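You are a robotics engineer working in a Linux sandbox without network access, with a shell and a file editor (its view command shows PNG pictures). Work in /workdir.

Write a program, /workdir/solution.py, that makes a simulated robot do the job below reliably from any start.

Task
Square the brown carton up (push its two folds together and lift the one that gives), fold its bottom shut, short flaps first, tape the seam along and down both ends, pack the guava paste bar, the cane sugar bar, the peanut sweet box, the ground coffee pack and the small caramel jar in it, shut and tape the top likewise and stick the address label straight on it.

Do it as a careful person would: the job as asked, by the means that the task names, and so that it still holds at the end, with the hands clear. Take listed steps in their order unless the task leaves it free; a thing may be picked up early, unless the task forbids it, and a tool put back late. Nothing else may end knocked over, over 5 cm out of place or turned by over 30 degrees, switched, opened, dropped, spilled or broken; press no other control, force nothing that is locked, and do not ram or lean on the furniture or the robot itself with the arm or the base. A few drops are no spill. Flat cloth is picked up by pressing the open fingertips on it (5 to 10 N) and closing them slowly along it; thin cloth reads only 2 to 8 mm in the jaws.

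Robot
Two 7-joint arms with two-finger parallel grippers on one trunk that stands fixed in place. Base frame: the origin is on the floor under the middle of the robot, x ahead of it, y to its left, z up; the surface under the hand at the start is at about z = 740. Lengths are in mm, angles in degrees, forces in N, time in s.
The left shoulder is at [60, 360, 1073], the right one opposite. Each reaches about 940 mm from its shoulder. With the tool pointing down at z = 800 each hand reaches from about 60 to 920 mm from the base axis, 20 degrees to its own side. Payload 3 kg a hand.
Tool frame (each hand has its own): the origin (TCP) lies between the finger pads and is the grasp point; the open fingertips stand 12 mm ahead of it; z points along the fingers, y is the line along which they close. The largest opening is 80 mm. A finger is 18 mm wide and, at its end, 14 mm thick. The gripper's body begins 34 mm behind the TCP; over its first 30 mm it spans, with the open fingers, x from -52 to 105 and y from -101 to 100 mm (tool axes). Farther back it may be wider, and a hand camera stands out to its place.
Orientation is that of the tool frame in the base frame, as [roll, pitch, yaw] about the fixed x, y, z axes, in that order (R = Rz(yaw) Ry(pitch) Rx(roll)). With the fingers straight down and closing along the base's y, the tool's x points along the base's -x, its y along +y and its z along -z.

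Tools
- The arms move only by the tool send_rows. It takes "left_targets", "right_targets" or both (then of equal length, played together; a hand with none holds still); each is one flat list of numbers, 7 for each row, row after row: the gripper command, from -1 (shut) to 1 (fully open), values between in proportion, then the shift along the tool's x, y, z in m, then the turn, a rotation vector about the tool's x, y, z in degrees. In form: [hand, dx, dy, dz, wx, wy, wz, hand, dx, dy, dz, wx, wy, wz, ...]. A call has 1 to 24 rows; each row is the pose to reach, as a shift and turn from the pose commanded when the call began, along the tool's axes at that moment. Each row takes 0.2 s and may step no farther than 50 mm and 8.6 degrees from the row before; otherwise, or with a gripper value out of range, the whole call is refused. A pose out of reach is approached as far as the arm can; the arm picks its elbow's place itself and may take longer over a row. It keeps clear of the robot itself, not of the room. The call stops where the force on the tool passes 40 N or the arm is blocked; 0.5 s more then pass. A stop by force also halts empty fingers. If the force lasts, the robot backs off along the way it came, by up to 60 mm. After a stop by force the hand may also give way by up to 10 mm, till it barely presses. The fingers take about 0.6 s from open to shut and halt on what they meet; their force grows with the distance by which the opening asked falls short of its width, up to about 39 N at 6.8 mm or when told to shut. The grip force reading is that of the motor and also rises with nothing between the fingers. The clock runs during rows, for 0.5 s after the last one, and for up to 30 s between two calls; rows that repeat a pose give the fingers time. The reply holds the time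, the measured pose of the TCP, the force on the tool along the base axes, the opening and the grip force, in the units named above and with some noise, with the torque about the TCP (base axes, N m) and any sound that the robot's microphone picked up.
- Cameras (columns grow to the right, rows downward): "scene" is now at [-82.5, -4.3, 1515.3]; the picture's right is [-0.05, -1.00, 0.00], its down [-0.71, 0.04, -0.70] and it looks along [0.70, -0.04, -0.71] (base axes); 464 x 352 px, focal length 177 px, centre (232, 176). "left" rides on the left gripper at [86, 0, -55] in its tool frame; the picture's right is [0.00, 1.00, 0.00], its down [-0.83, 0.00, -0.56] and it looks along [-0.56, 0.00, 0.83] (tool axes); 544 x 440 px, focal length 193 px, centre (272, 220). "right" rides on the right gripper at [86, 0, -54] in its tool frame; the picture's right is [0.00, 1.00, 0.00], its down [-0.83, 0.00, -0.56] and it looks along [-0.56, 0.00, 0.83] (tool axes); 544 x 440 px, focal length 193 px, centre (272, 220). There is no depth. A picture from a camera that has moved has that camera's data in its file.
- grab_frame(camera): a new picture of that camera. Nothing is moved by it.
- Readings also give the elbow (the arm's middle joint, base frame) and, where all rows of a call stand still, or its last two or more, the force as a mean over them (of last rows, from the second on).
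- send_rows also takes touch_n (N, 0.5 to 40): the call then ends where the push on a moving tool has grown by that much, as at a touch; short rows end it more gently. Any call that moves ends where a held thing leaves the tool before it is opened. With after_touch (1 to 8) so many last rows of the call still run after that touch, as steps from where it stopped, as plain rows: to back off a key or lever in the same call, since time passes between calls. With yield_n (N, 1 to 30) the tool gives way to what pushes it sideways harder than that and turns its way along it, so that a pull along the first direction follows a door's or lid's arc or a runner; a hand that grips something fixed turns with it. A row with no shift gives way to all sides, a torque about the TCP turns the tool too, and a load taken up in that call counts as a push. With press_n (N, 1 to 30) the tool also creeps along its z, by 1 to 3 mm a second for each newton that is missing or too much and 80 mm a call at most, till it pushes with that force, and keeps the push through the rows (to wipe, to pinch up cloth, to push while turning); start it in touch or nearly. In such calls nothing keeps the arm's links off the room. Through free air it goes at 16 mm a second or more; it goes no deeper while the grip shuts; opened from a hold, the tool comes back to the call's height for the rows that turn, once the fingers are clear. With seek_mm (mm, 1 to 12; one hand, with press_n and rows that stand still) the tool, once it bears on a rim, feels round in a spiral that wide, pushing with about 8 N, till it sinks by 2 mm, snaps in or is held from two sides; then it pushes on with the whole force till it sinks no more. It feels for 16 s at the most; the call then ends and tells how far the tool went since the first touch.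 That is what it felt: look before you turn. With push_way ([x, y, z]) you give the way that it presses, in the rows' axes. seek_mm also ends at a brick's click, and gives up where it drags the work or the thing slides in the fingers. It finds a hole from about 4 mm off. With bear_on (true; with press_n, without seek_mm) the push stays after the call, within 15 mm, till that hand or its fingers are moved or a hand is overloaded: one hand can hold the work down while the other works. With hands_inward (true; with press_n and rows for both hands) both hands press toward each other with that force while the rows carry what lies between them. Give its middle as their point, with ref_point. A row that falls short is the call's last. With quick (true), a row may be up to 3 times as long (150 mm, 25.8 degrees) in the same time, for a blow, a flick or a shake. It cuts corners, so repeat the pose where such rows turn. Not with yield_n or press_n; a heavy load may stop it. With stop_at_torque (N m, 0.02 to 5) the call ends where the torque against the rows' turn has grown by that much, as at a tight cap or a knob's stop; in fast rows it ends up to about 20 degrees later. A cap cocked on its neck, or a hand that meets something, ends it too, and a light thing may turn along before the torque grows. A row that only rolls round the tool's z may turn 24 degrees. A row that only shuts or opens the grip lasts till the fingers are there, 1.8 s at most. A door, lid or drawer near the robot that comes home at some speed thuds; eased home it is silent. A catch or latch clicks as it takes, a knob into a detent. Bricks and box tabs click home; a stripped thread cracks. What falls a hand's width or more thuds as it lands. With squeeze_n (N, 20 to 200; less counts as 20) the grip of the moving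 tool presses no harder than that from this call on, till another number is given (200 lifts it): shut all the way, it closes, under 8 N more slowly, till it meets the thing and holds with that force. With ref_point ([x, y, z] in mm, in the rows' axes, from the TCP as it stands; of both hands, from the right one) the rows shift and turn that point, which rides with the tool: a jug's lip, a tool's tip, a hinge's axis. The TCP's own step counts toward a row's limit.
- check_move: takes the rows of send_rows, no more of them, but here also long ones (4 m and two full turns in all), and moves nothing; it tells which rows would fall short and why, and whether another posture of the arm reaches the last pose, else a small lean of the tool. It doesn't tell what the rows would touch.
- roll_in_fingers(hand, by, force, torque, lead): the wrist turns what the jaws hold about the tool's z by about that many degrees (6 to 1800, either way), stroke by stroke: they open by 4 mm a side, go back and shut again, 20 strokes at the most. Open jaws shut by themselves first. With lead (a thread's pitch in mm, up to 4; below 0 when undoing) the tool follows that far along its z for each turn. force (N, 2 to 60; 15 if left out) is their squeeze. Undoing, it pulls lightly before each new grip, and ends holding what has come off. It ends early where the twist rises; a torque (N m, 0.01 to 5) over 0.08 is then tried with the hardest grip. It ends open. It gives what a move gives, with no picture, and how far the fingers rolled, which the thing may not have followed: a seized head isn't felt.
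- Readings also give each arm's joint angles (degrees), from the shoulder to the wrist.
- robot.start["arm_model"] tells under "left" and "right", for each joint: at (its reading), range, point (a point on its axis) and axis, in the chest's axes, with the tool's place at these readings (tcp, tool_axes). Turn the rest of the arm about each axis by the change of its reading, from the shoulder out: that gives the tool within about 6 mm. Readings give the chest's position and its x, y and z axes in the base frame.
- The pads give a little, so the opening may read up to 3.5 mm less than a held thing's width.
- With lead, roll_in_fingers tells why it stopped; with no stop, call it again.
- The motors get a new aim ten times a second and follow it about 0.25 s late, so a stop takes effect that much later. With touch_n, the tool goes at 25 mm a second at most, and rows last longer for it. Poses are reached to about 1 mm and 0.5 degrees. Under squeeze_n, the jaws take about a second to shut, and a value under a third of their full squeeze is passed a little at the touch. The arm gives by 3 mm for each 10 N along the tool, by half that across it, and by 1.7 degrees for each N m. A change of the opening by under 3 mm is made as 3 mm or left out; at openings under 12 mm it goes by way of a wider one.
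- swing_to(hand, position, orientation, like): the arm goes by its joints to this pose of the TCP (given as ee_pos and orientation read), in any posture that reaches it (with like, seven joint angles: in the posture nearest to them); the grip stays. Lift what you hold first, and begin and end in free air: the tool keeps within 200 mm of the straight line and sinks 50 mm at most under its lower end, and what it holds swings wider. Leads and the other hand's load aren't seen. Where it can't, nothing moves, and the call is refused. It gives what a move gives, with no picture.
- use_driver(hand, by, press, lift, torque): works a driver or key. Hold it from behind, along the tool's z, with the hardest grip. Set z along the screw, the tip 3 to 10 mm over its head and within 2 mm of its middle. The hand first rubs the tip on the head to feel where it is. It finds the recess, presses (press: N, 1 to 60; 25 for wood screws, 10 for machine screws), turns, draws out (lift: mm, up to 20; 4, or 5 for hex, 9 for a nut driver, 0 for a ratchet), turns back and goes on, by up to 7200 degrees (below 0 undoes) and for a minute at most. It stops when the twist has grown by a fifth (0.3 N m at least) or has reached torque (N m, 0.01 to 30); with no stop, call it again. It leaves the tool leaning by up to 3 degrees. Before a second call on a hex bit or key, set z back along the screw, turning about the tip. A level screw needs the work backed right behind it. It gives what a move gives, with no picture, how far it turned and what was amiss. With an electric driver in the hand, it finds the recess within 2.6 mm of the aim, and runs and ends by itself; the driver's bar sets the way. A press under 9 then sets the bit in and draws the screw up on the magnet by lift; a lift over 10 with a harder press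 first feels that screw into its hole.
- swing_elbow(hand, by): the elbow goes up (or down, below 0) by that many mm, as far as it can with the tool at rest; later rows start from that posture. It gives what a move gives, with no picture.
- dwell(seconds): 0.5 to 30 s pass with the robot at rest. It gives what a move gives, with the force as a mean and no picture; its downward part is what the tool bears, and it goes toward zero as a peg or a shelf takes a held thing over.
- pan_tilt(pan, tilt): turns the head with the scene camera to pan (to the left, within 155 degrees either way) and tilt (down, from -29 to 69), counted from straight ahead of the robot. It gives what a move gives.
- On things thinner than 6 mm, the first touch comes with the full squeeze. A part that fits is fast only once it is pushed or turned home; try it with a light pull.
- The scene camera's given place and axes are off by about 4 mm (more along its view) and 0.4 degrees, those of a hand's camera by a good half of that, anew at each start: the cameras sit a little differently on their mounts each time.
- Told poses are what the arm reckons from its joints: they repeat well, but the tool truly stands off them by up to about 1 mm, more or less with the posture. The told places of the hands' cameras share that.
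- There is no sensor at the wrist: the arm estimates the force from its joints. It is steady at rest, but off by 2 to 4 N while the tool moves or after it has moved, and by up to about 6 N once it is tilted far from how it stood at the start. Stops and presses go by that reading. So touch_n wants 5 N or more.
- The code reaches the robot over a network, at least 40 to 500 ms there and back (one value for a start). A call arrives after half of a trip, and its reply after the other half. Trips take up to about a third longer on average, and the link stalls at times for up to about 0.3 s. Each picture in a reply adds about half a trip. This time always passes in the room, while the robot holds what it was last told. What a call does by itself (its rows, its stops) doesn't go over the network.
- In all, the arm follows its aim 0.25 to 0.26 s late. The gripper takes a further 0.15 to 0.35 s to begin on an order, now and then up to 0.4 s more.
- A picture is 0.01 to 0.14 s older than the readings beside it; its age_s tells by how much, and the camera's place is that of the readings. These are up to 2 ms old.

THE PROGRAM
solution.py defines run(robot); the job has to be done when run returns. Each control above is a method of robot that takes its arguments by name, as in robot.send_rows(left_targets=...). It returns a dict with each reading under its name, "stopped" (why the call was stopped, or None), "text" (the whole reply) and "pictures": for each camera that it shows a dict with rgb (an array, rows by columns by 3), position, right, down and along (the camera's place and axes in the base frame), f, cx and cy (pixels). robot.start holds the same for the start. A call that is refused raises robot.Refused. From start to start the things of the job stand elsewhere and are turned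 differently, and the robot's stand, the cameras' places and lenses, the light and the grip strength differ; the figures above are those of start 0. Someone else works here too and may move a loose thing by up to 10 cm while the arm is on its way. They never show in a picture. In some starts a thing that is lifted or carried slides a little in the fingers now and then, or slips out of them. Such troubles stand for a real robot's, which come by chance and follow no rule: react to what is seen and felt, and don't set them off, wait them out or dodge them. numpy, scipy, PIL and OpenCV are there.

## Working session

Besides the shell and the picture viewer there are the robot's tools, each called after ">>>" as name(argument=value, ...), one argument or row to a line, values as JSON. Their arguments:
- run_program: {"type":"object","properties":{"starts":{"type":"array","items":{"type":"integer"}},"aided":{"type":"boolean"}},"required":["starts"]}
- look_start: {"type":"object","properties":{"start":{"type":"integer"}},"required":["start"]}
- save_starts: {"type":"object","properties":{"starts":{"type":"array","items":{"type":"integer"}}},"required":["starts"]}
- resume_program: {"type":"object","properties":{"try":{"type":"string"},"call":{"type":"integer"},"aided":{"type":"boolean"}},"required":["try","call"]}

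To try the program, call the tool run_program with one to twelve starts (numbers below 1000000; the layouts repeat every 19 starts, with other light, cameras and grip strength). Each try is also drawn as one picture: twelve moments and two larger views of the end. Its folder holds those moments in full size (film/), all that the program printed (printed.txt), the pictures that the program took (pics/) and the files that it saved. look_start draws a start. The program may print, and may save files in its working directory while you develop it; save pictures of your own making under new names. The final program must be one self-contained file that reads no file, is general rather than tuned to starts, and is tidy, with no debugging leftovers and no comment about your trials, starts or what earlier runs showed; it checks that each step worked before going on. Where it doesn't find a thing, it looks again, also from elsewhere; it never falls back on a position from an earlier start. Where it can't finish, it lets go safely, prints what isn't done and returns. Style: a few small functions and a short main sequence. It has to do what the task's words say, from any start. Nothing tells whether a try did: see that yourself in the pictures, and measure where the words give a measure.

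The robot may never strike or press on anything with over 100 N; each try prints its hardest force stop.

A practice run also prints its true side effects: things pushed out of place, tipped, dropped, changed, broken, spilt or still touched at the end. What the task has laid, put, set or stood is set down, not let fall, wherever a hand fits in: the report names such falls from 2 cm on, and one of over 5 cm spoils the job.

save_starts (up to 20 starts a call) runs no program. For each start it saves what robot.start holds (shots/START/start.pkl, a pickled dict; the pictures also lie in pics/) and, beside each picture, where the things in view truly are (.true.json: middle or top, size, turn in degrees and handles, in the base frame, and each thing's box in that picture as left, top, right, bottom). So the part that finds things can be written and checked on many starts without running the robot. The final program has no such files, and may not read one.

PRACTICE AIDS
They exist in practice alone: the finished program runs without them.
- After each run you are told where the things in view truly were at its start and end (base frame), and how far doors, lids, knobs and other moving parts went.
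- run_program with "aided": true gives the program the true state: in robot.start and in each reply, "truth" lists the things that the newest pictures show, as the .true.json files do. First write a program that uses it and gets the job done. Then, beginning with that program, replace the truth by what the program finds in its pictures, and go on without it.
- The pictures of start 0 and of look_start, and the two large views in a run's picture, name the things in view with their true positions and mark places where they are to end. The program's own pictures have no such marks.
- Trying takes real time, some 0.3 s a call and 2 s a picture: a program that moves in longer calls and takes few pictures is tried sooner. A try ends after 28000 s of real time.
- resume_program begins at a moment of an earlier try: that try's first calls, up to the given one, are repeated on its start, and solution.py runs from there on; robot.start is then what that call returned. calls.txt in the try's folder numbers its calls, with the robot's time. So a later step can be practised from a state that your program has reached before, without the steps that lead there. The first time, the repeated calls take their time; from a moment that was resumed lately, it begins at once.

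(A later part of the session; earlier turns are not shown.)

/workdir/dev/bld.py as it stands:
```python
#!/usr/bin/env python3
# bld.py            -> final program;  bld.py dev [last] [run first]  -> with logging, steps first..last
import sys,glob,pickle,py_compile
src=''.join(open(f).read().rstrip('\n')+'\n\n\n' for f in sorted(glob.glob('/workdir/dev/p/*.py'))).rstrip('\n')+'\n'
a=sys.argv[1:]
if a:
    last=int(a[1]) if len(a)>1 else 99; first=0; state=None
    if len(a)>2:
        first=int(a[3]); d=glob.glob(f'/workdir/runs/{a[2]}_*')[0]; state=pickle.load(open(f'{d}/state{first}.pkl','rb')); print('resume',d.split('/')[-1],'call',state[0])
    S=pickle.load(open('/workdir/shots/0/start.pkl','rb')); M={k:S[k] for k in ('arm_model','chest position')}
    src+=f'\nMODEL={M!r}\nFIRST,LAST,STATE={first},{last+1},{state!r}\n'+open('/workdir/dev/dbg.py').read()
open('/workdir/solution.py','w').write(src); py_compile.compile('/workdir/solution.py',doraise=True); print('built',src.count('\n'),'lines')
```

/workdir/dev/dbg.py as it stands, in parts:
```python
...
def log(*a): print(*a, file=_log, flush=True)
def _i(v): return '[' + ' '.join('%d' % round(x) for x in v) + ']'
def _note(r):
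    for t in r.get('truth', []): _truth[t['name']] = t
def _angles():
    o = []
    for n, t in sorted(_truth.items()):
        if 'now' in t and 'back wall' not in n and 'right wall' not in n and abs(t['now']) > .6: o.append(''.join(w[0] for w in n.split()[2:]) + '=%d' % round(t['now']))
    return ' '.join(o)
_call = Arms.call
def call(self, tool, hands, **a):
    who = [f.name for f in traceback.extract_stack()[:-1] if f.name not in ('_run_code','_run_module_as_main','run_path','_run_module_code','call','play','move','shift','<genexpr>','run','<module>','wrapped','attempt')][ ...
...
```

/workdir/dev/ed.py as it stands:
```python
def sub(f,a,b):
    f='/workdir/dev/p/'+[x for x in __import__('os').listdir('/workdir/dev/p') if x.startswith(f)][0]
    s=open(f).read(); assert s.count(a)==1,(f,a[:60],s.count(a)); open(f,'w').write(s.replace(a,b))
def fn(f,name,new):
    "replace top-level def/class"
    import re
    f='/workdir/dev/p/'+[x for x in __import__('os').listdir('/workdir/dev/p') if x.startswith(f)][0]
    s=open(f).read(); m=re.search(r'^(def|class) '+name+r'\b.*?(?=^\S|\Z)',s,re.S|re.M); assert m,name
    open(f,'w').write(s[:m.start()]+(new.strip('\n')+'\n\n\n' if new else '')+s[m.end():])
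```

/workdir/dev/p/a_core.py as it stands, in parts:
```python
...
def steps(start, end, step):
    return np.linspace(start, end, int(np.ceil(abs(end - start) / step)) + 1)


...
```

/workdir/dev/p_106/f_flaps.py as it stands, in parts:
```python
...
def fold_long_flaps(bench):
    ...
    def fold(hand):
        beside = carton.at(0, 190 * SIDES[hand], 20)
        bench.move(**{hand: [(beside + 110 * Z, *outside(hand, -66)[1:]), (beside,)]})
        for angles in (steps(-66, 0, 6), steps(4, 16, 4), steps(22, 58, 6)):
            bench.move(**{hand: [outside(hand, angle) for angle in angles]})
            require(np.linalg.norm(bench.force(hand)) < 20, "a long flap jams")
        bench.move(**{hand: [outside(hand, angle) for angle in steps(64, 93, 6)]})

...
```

```bash
cd /workdir/runs; for s in 24 27 33 12; do echo == $s; grep -E "FELT" 107_start$s/log.txt | cut -c6-40 | tr '\n' ';' | cut -c1-400; echo; done; awk '/^STEP 7 /{p=1} p' 107_start12/log.txt | sed -n '14,52p' | cut -c1-250
```

```text
== 24
feel_wall 131.1;feel_top 2.9;taped 0.35;feel_wall 137.4;feel_top 2.4;taped 0.35;feel_wall 139.5;feel_top 0.2;taped 0.35;feel_wall 138.3;feel_top -0.8;taped 0.35;

== 27
feel_wall 142.0;feel_top 8.3;taped 0.09;feel_wall 141.1;feel_top 2.1;taped 0.09;feel_wall 134.5;feel_top 0.5;taped 0.35;feel_wall 142.7;feel_top 3.5;

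== 33
feel_wall 132.8;feel_top -4.2;taped 0.35;feel_wall 130.7;feel_top -6.0;taped 0.35;feel_wall 131.7;feel_top -4.7;taped 0.35;feel_wall 131.5;feel_top -4.6;taped 0.35;feel_wall 133.6;feel_top -2.3;taped 0.35;

== 12
feel_wall 135.2;feel_top 1.1;

  134 t263 approach>swing r[669 -338 976] F[1 1 -2] w39.9 q[-2 10 4 131 2 13 -184]
  135 t264 hold_gun>approach r[669 -338 886] F[1 2 -1] w39.9
FIT 136 tape gun 0.82 676 -338 5 | err -5.2 0.8 -0.1 tilt 0
  137 t266 hold_gun>take r[708 -335 805] F[1 0 -1] w39.9
  138 t268 hold_gun>take r[725 -334 768] F[0 2 2] w39.9
  139 t270 take>grip r[725 -335 769] F[0 1 0] w22.0
  140 t272 tape_shut>take_gun r[725 -334 799] F[1 1 -6] w22.0
  141 t274 tape_shut>take_gun r[726 -334 1069] F[1 2 -6] w22.0
  142 t280 tape_shut>tape_far_end r[779 -252 1130] F[1 0 -4] w22.0
  143 t283 tape_far_end>swing r[877 -249 1050] F[1 2 -5] w22.0 q[-37 62 60 74 37 41 -40]
  144 t285 tape_far_end>hold_flaps l[594 61 1002] F[-1 0 0] w80.1
  145 t287 tape_far_end>hold_flaps l[595 61 952] F[0 0 11] w78.8
  146 t289 hold_flaps>press l[596 61 943] F[-4 3 24] w78.0
  147 t291 tape_far_end>go r[872 -242 956] F[1 1 -4] w22.0
  148 t294 feel_wall>go r[850 -219 956] F[2 0 -4] w22.0 heard: rip stopped in row 11 (right hand): the force on the tool changed by as much as was asked; the commanded pose now 
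FELT feel_wall 135.2
  149 t296 tape_far_end>go r[853 -224 967] F[6 -3 -6] w22.4 heard: rip
  150 t299 tape_far_end>go r[800 -163 1102] F[2 0 -4] w22.0
  151 t302 tape_far_end>elbow r[800 -164 1102] F[2 0 -4] w22.0 q[-51 83 89 98 -65 22 8]
  152 t304 tape_far_end>go r[765 -126 1123] F[2 2 -4] w22.0
  153 t305 tape_far_end>elbow r[765 -126 1123] F[2 3 -5] w22.0 q[-51 83 93 102 -91 27 20]
  154 t307 tape_far_end>go r[732 -91 1130] F[4 -1 -2] w22.0 heard: rip
  155 t309 feel_top>press r[732 -91 1129] F[6 -2 6] w22.0
FELT feel_top 1.1
  156 t311 along_top>rub r[671 -23 1123] F[6 -2 2] w32.9
  157 t313 tape_seam_and_near_end>release_flaps l[594 61 966] F[0 0 -2] w80.1 heard: snap
  158 t316 tape_seam_and_near_end>release_flaps l[619 409 1097] F[0 1 -1] w80.1 heard: thud, thud
  159 t320 along_top>rub r[572 86 1066] F[1 1 -5] w22.0
  160 t325 tape_seam_and_near_end>go r[448 219 1058] F[1 3 -4] w22.0
  161 t327 tape_seam_and_near_end>go r[424 245 986] F[5 2 -4] w22.0
  162 t331 tape_seam_and_near_end>hold_flaps l[683 1 1001] F[1 1 0] w80.1
  163 t333 tape_seam_and_near_end>hold_flaps l[683 0 946] F[0 0 1] w80.1
  164 t336 hold_flaps>press l[683 0 887] F[0 0 0] w80.1
  165 t340 tape_seam_and_near_end>go r[436 232 947] F[3 3 -4] w22.0
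  166 t345 tape_seam_and_near_end>go r[476 188 1036] F[-1 6 -7] w22.0 right hand out of reach, approached as far as the arm can: row 21 (row 21: the arm would meet the other arm; s the left wrist leant on something, up to 8 N
FAIL 7 tape the bottom Failed a pose was out of reach @ tape_shut>tape_seam_and_near_end>go>move><genexpr>>play>call>call>require
    bbf=90 btf=1 fbf=90 ftf=1 lbf=90 lw=89 rbf=90
  170 t347 let_go>grip l[684 0 873] F[1 1 -1] w80.1 the left wrist leant on something, up to 6 N
  171 t350 let_go l[684 0 1049] F[0 0 -1] w80.1 the left wrist leant on something, up to 9 N
```

```bash
cd /workdir/runs; for s in 24 33 12 27; do echo == $s; awk '/^STEP 6 /{p=1; print last} /^FIT.*card/{last=$0} p&&/^FIT/{print; exit} p' 107_start$s/log.txt | grep -v -E "let_go|park|measure|swing|STEP|FAIL" | head -11| cut -c1-150; done
```

```text
== 24
FIT 107 card 0.97 bottom up 627 -10 -43.2 c91 flaps [78 83 -48 -50] | true in [626 -14 921] yaw 137.0 bw [563 -74 876] bbf=-49 fbf=-48 lbf=66 lw=88 rb
  111 t228 shut_long_flaps>fold_long_flaps l[662 26 992] F[-1 2 -1] w79.9
  112 t230 shut_long_flaps>fold_long_flaps l[661 27 935] F[0 -1 4] w79.9
  113 t232 fold_long_flaps>fold r[497 -148 947] F[-3 0 0] w50.3
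  114 t235 fold_long_flaps>fold r[558 -86 1004] F[-3 -2 0] w50.3
  115 t237 fold_long_flaps>fold r[570 -72 1000] F[-2 -3 0] w50.3
  116 t239 fold_long_flaps>fold r[594 -48 971] F[-2 1 8] w50.0
  117 t241 fold_long_flaps>fold r[599 -43 958] F[-3 0 3] w50.3 stopped in row 5 (left hand): the arm was blocked (hand on something outside); the comm
    bbf=72 fbf=-48 ftf=2 lbf=91 lw=88 rbf=91
FIT 129 card 0.97 bottom up 630 -0 -44.0 c90 flaps [78 83 -50 32] | true in [632 -2 921] yaw 137.0 bw [568 -61 876] bbf=30 fbf=-48 ftf=2 lbf=82 lw=88 
== 33
FIT 130 card 0.99 bottom up 615 -15 -42.1 c92 flaps [79 80 -52 -50] | true in [611 -12 921] yaw 138.0 bw [554 -78 876] bbf=-48 fbf=-48 lbf=66 lw=90 rb
  134 t255 shut_long_flaps>fold_long_flaps l[648 22 992] F[-1 1 1] w80.0
  135 t258 shut_long_flaps>fold_long_flaps l[649 21 935] F[-1 1 2] w79.6
  136 t259 fold_long_flaps>fold r[487 -156 947] F[0 -1 0] w50.2
  137 t262 fold_long_flaps>fold r[549 -94 1003] F[-2 -2 1] w50.2
  138 t264 fold_long_flaps>fold r[561 -78 1000] F[-3 -2 2] w50.2
  139 t267 fold_long_flaps>fold r[584 -54 970] F[-2 -1 10] w50.4
  140 t268 fold_long_flaps>fold r[585 -52 969] F[-3 -1 6] w50.0 stopped in row 3 (left hand): the arm was blocked (hand on something outside); the com
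    bbf=57 fbf=-48 ftf=2 lbf=91 lw=90 rbf=91
FIT 152 card 0.98 bottom up 628 5 -42.5 c90 flaps [77 80 -54 14] | true in [627 6 921] yaw 138.0 bw [566 -57 876] bbf=13 fbf=-48 ftf=2 lbf=76 lw=89 rb
== 12
FIT 78 card 0.98 bottom up 620 -11 -45.8 c90 flaps [78 82 -50 -48] | true in [619 -14 921] yaw 136.0 bw [554 -72 876] bbf=-48 btf=1 fbf=-48 ftf=1 lbf=
  82 t162 shut_long_flaps>fold_long_flaps l[656 25 992] F[0 1 0] w80.1
  83 t164 shut_long_flaps>fold_long_flaps l[656 24 935] F[0 1 4] w79.4
  84 t166 fold_long_flaps>fold r[483 -143 947] F[1 1 -1] w50.4
  85 t169 fold_long_flaps>fold r[548 -82 1003] F[0 -2 -1] w50.4
  86 t170 fold_long_flaps>fold r[560 -69 1001] F[-1 0 0] w50.4
  87 t173 fold_long_flaps>fold r[585 -46 972] F[1 2 6] w50.4
  88 t174 fold_long_flaps>fold r[584 -46 974] F[-1 1 3] w50.4 stopped in row 2 (left hand): the arm was blocked (hand on something outside); the comma
    bbf=52 fbf=-48 ftf=2 lbf=92 lw=88 rbf=92
FIT 100 card 0.97 bottom up 638 7 -47.7 c90 flaps [78 82 -49 9] | true in [637 5 921] yaw 134.0 bw [571 -51 876] bbf=10 fbf=-48 ftf=2 lbf=66 lw=88 rbf
== 27
FIT 74 card 0.98 bottom up 617 -12 -44.1 c91 flaps [77 81 -49 -50] | true in [617 -14 921] yaw 137.0 bw [554 -75 876] bbf=-49 fbf=-49 lbf=68 lw=88 rbf
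  78 t174 shut_long_flaps>fold_long_flaps l[651 24 992] F[-1 -1 0] w80.0
  79 t176 shut_long_flaps>fold_long_flaps l[652 24 935] F[-2 -1 5] w79.8
  80 t178 fold_long_flaps>fold r[484 -148 946] F[-1 0 0] w50.2
  81 t182 fold_long_flaps>fold r[546 -86 1004] F[-2 -4 -1] w50.2
  82 t183 fold_long_flaps>fold r[560 -72 1000] F[-2 -3 -1] w50.2
  83 t186 fold_long_flaps>fold r[583 -48 971] F[0 0 6] w50.2
  84 t188 fold_long_flaps>fold r[590 -41 945] F[-3 0 5] w50.2
  85 t190 shut_long_flaps>fold_long_flaps l[686 60 1057] F[-3 -1 -1] w80.0
  86 t192 fold_long_flaps>fold l[749 125 948] F[-1 0 1] w49.9
  87 t196 fold_long_flaps>fold l[687 62 1003] F[-1 0 1] w49.9
```

```bash
cd /workdir/dev; python3 - <<'E'
s=open('dbg.py').read()
s=s.replace("*extra)\nArms.call","*extra)\n        if TRACE and any(w in TRACE for w in who):\n            _note(self.robot.grab_frame(camera='scene')); t=_truth.get('brown carton inside'); log('      TR', _i(t['top']), t['yaw'], 'tilt', t.get('tilt'), _angles())\nArms.call")
open('dbg.py','w').write(s)
s=open('bld.py').read()
s=s.replace("\\nMODEL={M!r}","\\nTRACE={os.environ.get(\"TRACE\",\"\").split()!r}\\nMODEL={M!r}").replace("import sys,","import os,sys,").replace("glob.glob(f'/workdir/runs/{a[2]}_*')[0]","(glob.glob('/workdir/runs/'+a[2].replace('_','_start')) if '_' in a[2] else glob.glob(f'/workdir/runs/{a[2]}_*'))[0]")
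open('bld.py','w').write(s)
from ed import sub,fn
sub('f_','''        for angles in (steps(-66, 0, 6), steps(4, 16, 4), steps(22, 58, 6)):''','''        for angles in (steps(-66, -18, 6), steps(-12, 0, 6), steps(4, 16, 4), steps(22, 34, 6), steps(40, 46, 6), steps(52, 58, 6)):''')
E
TRACE="fold fold_long_flaps" ./bld.py dev 6 107_12 6
```

```text
resume 107_start12 call 101
built 1500 lines
```

```bash
cd /workdir/dev; ls p; wc -l p/*.py; cat p/a_*.py p/b_*.py
```

```text
a_core.py
b_shapes.py
c_see.py
d_bench.py
e_square.py
f_flaps.py
g_tape.py
h_flip.py
i_pack.py
j_label.py
k_main.py
  278 p/a_core.py
  140 p/b_shapes.py
  116 p/c_see.py
  128 p/d_bench.py
  152 p/e_square.py
  100 p/f_flaps.py
  183 p/g_tape.py
   72 p/h_flip.py
   97 p/i_pack.py
   72 p/j_label.py
   66 p/k_main.py
 1404 total
"""Make up a carton, pack it, tape it shut and label it with a two-armed robot.

Lengths are in mm, angles in degrees and forces in N, in the robot's base frame.
A way point is (position, rotation, jaw opening); a None or missing entry stays as it is.
"""
from collections import namedtuple
from contextlib import suppress
from dataclasses import dataclass, replace
from functools import partial
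from itertools import product

import cv2
import numpy as np
from scipy.ndimage import binary_erosion, binary_fill_holes
from scipy.spatial.transform import Rotation

X, Y, Z = np.eye(3)
TABLE = 740.0
SIDES = {"left": 1, "right": -1}
SHOULDERS = {hand: np.array([60.0, 360 * side, 1073]) for hand, side in SIDES.items()}


class Failed(Exception):
    """A step did not work."""


class Slipped(Failed):
    """The thing in the jaws has left them."""


def require(condition, complaint):
    if not condition:
        raise Failed(complaint)


# ---------------------------------------------------------------- geometry

def vec(*values):
    return np.array(values, float)


def unit(v):
    return v / np.linalg.norm(v)


def cs(angle):
    return np.cos(np.radians(angle)), np.sin(np.radians(angle))


def heading(yaw):
    return vec(*cs(yaw), 0)


def bearing(v):
    return np.degrees(np.arctan2(v[1], v[0]))


def turn(axis, angle):
    return cv2.Rodrigues(axis * np.radians(angle))[0]


def frame(z, x):
    """Axes with that z, and x as near to the given one as it can be."""
    z = unit(z)
    x = unit(x - z * (x @ z))
    return np.column_stack([x, np.cross(z, x), z])


def down(camera, pitch=0.0, roll=0.0):
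    """Fingers down, the camera toward a level direction and raised by pitch."""
    c, s = cs(pitch)
    return turn(camera, roll) @ frame(s * camera - c * Z, camera)


def raised(point, height):
    return (point[0] + height * Z, *point[1:])


def steps(start, end, step):
    return np.linspace(start, end, int(np.ceil(abs(end - start) / step)) + 1)


def roomiest(options, clearance, enough):
    """The first option that leaves room enough, else the one that leaves most."""
    tried = []
    for option in options:
        tried.append((clearance(option), option))
        if tried[-1][0] >= enough:
            break
    return max(tried, key=lambda result: result[0])[1]


# ---------------------------------------------------------------- the arms

class Linkage:
    """An arm's joints, after the robot's own model of them."""

    def __init__(self, start, hand):
        model, chest = start["arm_model"][hand], vec(*start["chest position"])
        self.hand, self.zero, self.axes = hand, vec(*model["at"]), np.array(model["axis"], float)
        self.points, self.tcp, self.tool = model["point"] + chest, model["tcp"] + chest, np.transpose(model["tool_axes"])
        self.low, self.high = np.transpose(model["range"])
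        self.low[3] = 30  # the elbow is as good as stretched there

    def forward(self, angles):
        """The tool's pose, and how each joint moves it."""
        R, shift, points, axes = np.eye(3), np.zeros(3), [], []
        for point, axis, angle in zip(self.points, self.axes, angles - self.zero):
            points.append(R @ point + shift)
            axes.append(R @ axis)
            R = turn(axes[-1], angle) @ R
            shift = points[-1] - R @ point
        p = R @ self.tcp + shift
        return p, R @ self.tool, np.vstack([np.cross(axes, p - points).T / 300, np.transpose(axes)])

    def reach(self, angles, p, R):
        """Joint angles near the given ones that give a pose, and how far they keep from their ends."""
        for _ in range(20):
            there, axes, jacobian = self.forward(angles)
            error = np.r_[(p - there) / 300, cv2.Rodrigues(R @ axes.T)[0].ravel()]
            if np.linalg.norm(error) < 0.004:
                return angles, np.minimum(angles - self.low, self.high - angles).min()
            push = np.linalg.solve(jacobian @ jacobian.T + 0.001 * np.eye(6), error)
            angles = angles + np.degrees(jacobian.T @ push) * min(1, 0.4 / np.linalg.norm(error))
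        return angles, -90

    def usual(self, p, R, swivel=0):
        """Roughly the joint angles for a pose with the elbow up, or swivelled aside."""
        azimuth = -SIDES[self.hand] * bearing(p - 200 * R[:, 2] - SHOULDERS[self.hand])
        last = azimuth + SIDES[self.hand] * bearing(-R[:, 0])
        return vec(azimuth - 0.7 * swivel, 25, swivel, 105, 0, 60, (last + 225) % 360 - 225)

    def posture(self, ways):
        """The joint angles in which to begin these way points, and how far they then keep from their ends."""
        def trial(swivel):
            results = [(self.usual(*ways[0][:2], swivel), 90)]
            for way in ways:
                results.append(self.reach(results[-1][0], *way[:2]))
            return results[1][0], min(margin for _, margin in results)

        return roomiest(map(trial, (0, 35, -35)), lambda result: result[1], 20)


class Arms:
    """Leads the hands through way points and keeps the newest readings."""

    def __init__(self, robot):
        self.robot, self.last, self.sounds = robot, robot.start, []
        self.linkage = {hand: Linkage(robot.start, hand) for hand in SIDES}
        self.aim = {hand: (*self.pose(hand), 0 if self.last[hand + "_finger_force"] > 8
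                           else self.width(hand)) for hand in SIDES}

    def pose(self, hand):
        angles = self.last[hand + "_orientation"]
        return (vec(*self.last[hand + "_ee_pos"]),
                Rotation.from_euler("xyz", angles, degrees=True).as_matrix())

    def force(self, hand):
        return vec(*self.last[hand + "_force"])

    def width(self, hand):
        return min(80.0, self.last[hand + "_width"])

    def call(self, tool, hands, **arguments):
        """Use a tool that moves. True if it ended at a touch that was asked for."""
        self.last = getattr(self.robot, tool)(**arguments)
        text, stopped = self.last["text"], self.last["stopped"] or ""
        for line in text.splitlines():
            if line.startswith("heard:"):
                self.sounds += line[6:].replace(",", " ").split()
        for hand in hands:
            self.aim[hand] = (*self.pose(hand), self.aim[hand][2])
        if "left the tool" in stopped:
            raise Slipped("it slipped out of the fingers")
        if "as much as was asked" in stopped:
            return True
        require(not stopped, stopped)
        require("out of reach" not in text, "a pose was out of reach")
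        return False

    def play(self, paths, **options):
        """Send way points, one for each row, as one call."""
        before = dict(self.aim)
        for hand, path in paths.items():
            origin, axes, _ = before[hand]
            options[hand + "_targets"] = [round(float(value), 6) for p, R, opening in path for value in (
                opening / 40 - 1, *axes.T @ (p - origin) / 1000,
                *Rotation.from_matrix(axes.T @ R).as_rotvec(degrees=True))]
            self.aim[hand] = path[-1]
        if self.call("send_rows", paths, **options):
            return True
        for hand, path in paths.items():
            p, R, opening = path[-1]
            there, force = self.pose(hand)[0], self.force(hand)
            if "press_n" in options:
                way = before[hand][1] @ options.get("push_way", Z)
                self.aim[hand] = (there + way * max(0, -force @ way) / 2.7, R, opening)
            elif np.linalg.norm(there - p) < 15 and (
                    np.linalg.norm(p - before[hand][0]) < 60 or np.linalg.norm(force) > 5):
                self.aim[hand] = path[-1]
        return False

    def move(self, left=None, right=None, step=35.0, swivel=7.5, **options):
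        """Go through way points in straight lines, step and swivel being the most for a row."""
        goals = {hand: way if isinstance(way, list) else [way]
                 for hand, way in (("left", left), ("right", right)) if way is not None}
        paths = {hand: [self.aim[hand]] for hand in goals}
        for i in range(max(map(len, goals.values()))):
            legs = {}
            for hand, way in goals.items():
                start, given = paths[hand][-1], (*way[min(i, len(way) - 1)], None, None)
                p, R, opening = (old if new is None else new for old, new in zip(start, given))
                legs[hand] = (start, p - start[0], Rotation.from_matrix(start[1].T @ R).as_rotvec(), opening)
            rows = int(np.ceil(max(max(1, np.linalg.norm(shift) / step, np.degrees(np.linalg.norm(spin)) / swivel)
                                   for _, shift, spin, _ in legs.values()) - 1e-6))
            for (hand, (start, shift, spin, opening)), k in product(legs.items(), np.arange(1, rows + 1) / rows):
                paths[hand].append((start[0] + k * shift, start[1] @ Rotation.from_rotvec(k * spin).as_matrix(), opening))
        return any(self.play({hand: path[i:i + 24] for hand, path in paths.items()}, **options)
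                   for i in range(1, len(paths[hand]), 24))

    def shift(self, hand, by, **options):
        return self.move(**{hand: (self.aim[hand][0] + by,)}, **options)

    def grip(self, hand, opening):
        self.move(**{hand: [(None, None, opening)] * 5})

    def press(self, hand, force, way, rows=8, **options):
        """Creep along a direction until the hand pushes with that force."""
        self.move(**{hand: [self.aim[hand]] * rows}, **self.pushing(hand, force, way), **options)

    def rub(self, hand, by, force, way, **options):
        """Shift the hand while it pushes along another direction."""
        self.shift(hand, by, **self.pushing(hand, force, way), **options)

    def pushing(self, hand, force, way):
        return dict(press_n=force, push_way=(self.aim[hand][1].T @ way).tolist())

    def swing(self, hand, position, rotation, like=None):
        """Go to a pose in free air by the joints, which also puts the elbow up again."""
        if like is None:
            like = self.linkage[hand].usual(position, rotation)
        angles = Rotation.from_matrix(rotation).as_euler("xyz", degrees=True)
        target = dict(hand=hand, position=position.tolist(), orientation=angles.tolist(),
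                      like=[float(value) for value in like])
        try:
            self.call("swing_to", [hand], **target)
        except self.robot.Refused:
            between = (self.aim[hand][0] + position) / 2
            self.move(**{hand: (vec(*between[:2], max(between[2], position[2]) + 80),)})
            self.call("swing_to", [hand], **target)

    def carry(self, hand, position, rotation):
        """Go to a pose in a straight line if the joints allow it, else up and round by the joints."""
        p, R, _ = self.aim[hand]
        angles, spin = vec(*self.last[hand + "_joint angles"]), cv2.Rodrigues(R.T @ rotation)[0]
        for k in np.linspace(0, 1, 9)[1:]:
            angles, margin = self.linkage[hand].reach(angles, p + k * (position - p), R @ cv2.Rodrigues(k * spin)[0])
            if margin < 8:
                self.move(**{hand: lifted(self.aim[hand])})
                self.swing(hand, position + 120 * Z, rotation)
                break
        self.move(**{hand: (position, rotation)})

    def lower(self, hand, position):
        """Go down to a place, or until the load stands on something."""
        for _ in range(4):
            height = self.aim[hand][0][2]
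            if not self.move(**{hand: (position,)}, step=5, touch_n=10) or self.aim[hand][0][2] > height - 3:
                return

    def elbow(self, hand, height):
        self.call("swing_elbow", [], hand=hand, by=float(height - self.last[hand + "_elbow"][2]))

    def park(self, *hands):
        for hand in hands or SIDES:
            self.swing(hand, vec(620, 330 * SIDES[hand], 1100), down(-X))


# ---------------------------------------------------------------- shapes

Block = namedtuple("Block", "middle half axes")
CORNERS = np.array(list(product((-1, 1), repeat=3)), float)


def block(middle, size, axes=np.eye(3)):
    return Block(vec(*middle), vec(*size) / 2, axes)


def drum(middle, diameter, height):
    return [block(middle, (diameter, 0.27 * diameter, height), turn(Z, a)) for a in range(0, 180, 30)]


def placed(blocks, origin, axes):
    return [Block(origin + axes @ b.middle, b.half, axes @ b.axes) for b in blocks]


def corners(b):
    return b.middle + (CORNERS * b.half) @ b.axes.T


def skin(b, spacing=12):
    """Points spread over a block's faces."""
    grid = np.array(list(product(*(steps(-h, h, spacing) for h in b.half))))
    return b.middle + grid[np.isclose(abs(grid), b.half).any(1)] @ b.axes.T


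def gap(points, blocks):
    """The least distance from points to blocks, below 0 where they enter one."""
    beyond = [abs((points - b.middle) @ b.axes) - b.half for b in blocks]
    return min(((np.linalg.norm(np.maximum(d, 0), axis=1) + np.minimum(d.max(1), 0)).min() for d in beyond),
               default=np.inf)


HAND = np.vstack([skin(b) for b in (
    block((0, 0, -72), (56, 200, 76)), block((-37, 0, -63), (30, 30, 43)),
    block((88, 0, -63), (33, 20, 43)), *drum((0, 0, -220), 96, 220)[::2])])
FINGER = skin(block((0, 0, -11), (18, 14, 46)), 8)


def room(way, blocks):
    """How far a hand keeps from blocks at these way points."""
    return min((gap(np.vstack([HAND, FINGER + (opening / 2 + 7) * Y, FINGER - (opening / 2 + 7) * Y]) @ R.T + p, blocks)
                for p, R, opening in way), default=np.inf)


def nearest_first(wanted, low, high, step=5):
    return sorted(steps(low, high, step), key=lambda value: abs(value - wanted))


@dataclass(frozen=True)
class Thing:
    """A rigid thing on the table, with its shape about a point of the table's top."""
    x: float
    y: float
    yaw: float
    shape: list

    def at(self, along, across, height):
        return vec(self.x, self.y, TABLE) + turn(Z, self.yaw) @ (along, across, height)

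    def blocks(self):
        return placed(self.shape, self.at(0, 0, 0), turn(Z, self.yaw))

    def distance(self, other):
        return np.hypot(self.x - other.x, self.y - other.y)


END, SIDE, WALL, FLAP, CARD = 122.0, 86.5, 101.0, 85.0, 4.0
RIMS = {"lying": TABLE, "bottom up": TABLE + FLAP + WALL + 1, "upright": TABLE + WALL + 2}


@dataclass(frozen=True)
class Carton:
    """The carton. Standing, u runs along its seam and w to the left of that; lying, u runs through it.

    corner is the angle between its walls. near and far (short), left and right (long) are the
    angles of the upper flaps: 0 straight up, 90 shut, below 0 spread outward.
    """
    x: float
    y: float
    yaw: float
    stance: str
    corner: float = 90.0
    near: float = 0.0
    far: float = 0.0
    left: float = 0.0
    right: float = 0.0

    @property
    def u(self):
        return heading(self.yaw)

    @property
    def w(self):
        return heading(self.yaw + 90)

    @property
    def across(self):
        """From the middle to the left wall's middle."""
        return SIDE * heading(self.yaw + self.corner)

    def at(self, u, w, z):
        """A point by its place from the middle of the rim (lying: of the table under the carton)."""
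        return vec(self.x, self.y, RIMS[self.stance] + z) + u * self.u + w * self.w

    def blocks(self):
        across = heading(self.corner)
        depth = WALL + (0 if self.stance == "upright" else FLAP)
        parts = [block((0, 0, 2 - depth), (2 * END, 2 * SIDE, CARD))] if self.stance == "upright" else []
        for foot, along, half, sunk, angle in (
                (-END * X, across, SIDE, CARD, self.near), (END * X, -across, SIDE, CARD, self.far),
                (SIDE * across, X, END, 0, self.left), (-SIDE * across, -X, END, 0, self.right)):
            wall = frame(Z, along)
            flap = turn(along, angle) @ wall
            parts += [block(foot - depth / 2 * Z, (2 * half, CARD, depth), wall),
                      block(foot - sunk * Z + FLAP / 2 * flap[:, 2], (2 * half - 6, CARD, FLAP), flap)]
        if self.stance == "lying":
            return placed(parts, self.at(-WALL / 2, 0, 4 + SIDE * across[1]), frame(-self.u, -self.w))
        return placed(parts, self.at(0, 0, 0), turn(Z, self.yaw))


def bar(length, width, height):
    return [block((0, 0, height / 2), (length, width, height))]


GUN, LABEL = "tape gun", "address label"
COFFEE, PEANUT, GUAVA = "ground coffee pack", "peanut sweet box", "guava paste bar"
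CANE, JAR = "cane sugar bar", "small caramel jar"
GOODS = {COFFEE: (95, 52, 38), PEANUT: (90, 45, 34), GUAVA: (95, 48, 32), CANE: (85, 50, 28), JAR: (52, 52, 60)}
HANDLE = block((4, 0, 29), (124, 22, 28))
PAPER = block((0, 0, 75), (114, 76, 0.4))
SOLID = {**{name: bar(*size) for name, size in GOODS.items()}, JAR: drum((0, 0, 30), 52, 60),
         GUN: [HANDLE, *drum((129.5, 29.5, 29), 108, 58), block((155, -15, 29), (180, 54, 58))],
         LABEL: [PAPER, block((26, 0, 37.5), (118, 120, 75))]}
COLOURED = {**SOLID, CANE: [block((0, 0, 26), (85, 50, 4))], JAR: drum((0, 0, 56), 50, 8), LABEL: [PAPER],
            GUN: [HANDLE, *drum((129.5, 29.5, 56), 76, 4)]}
```

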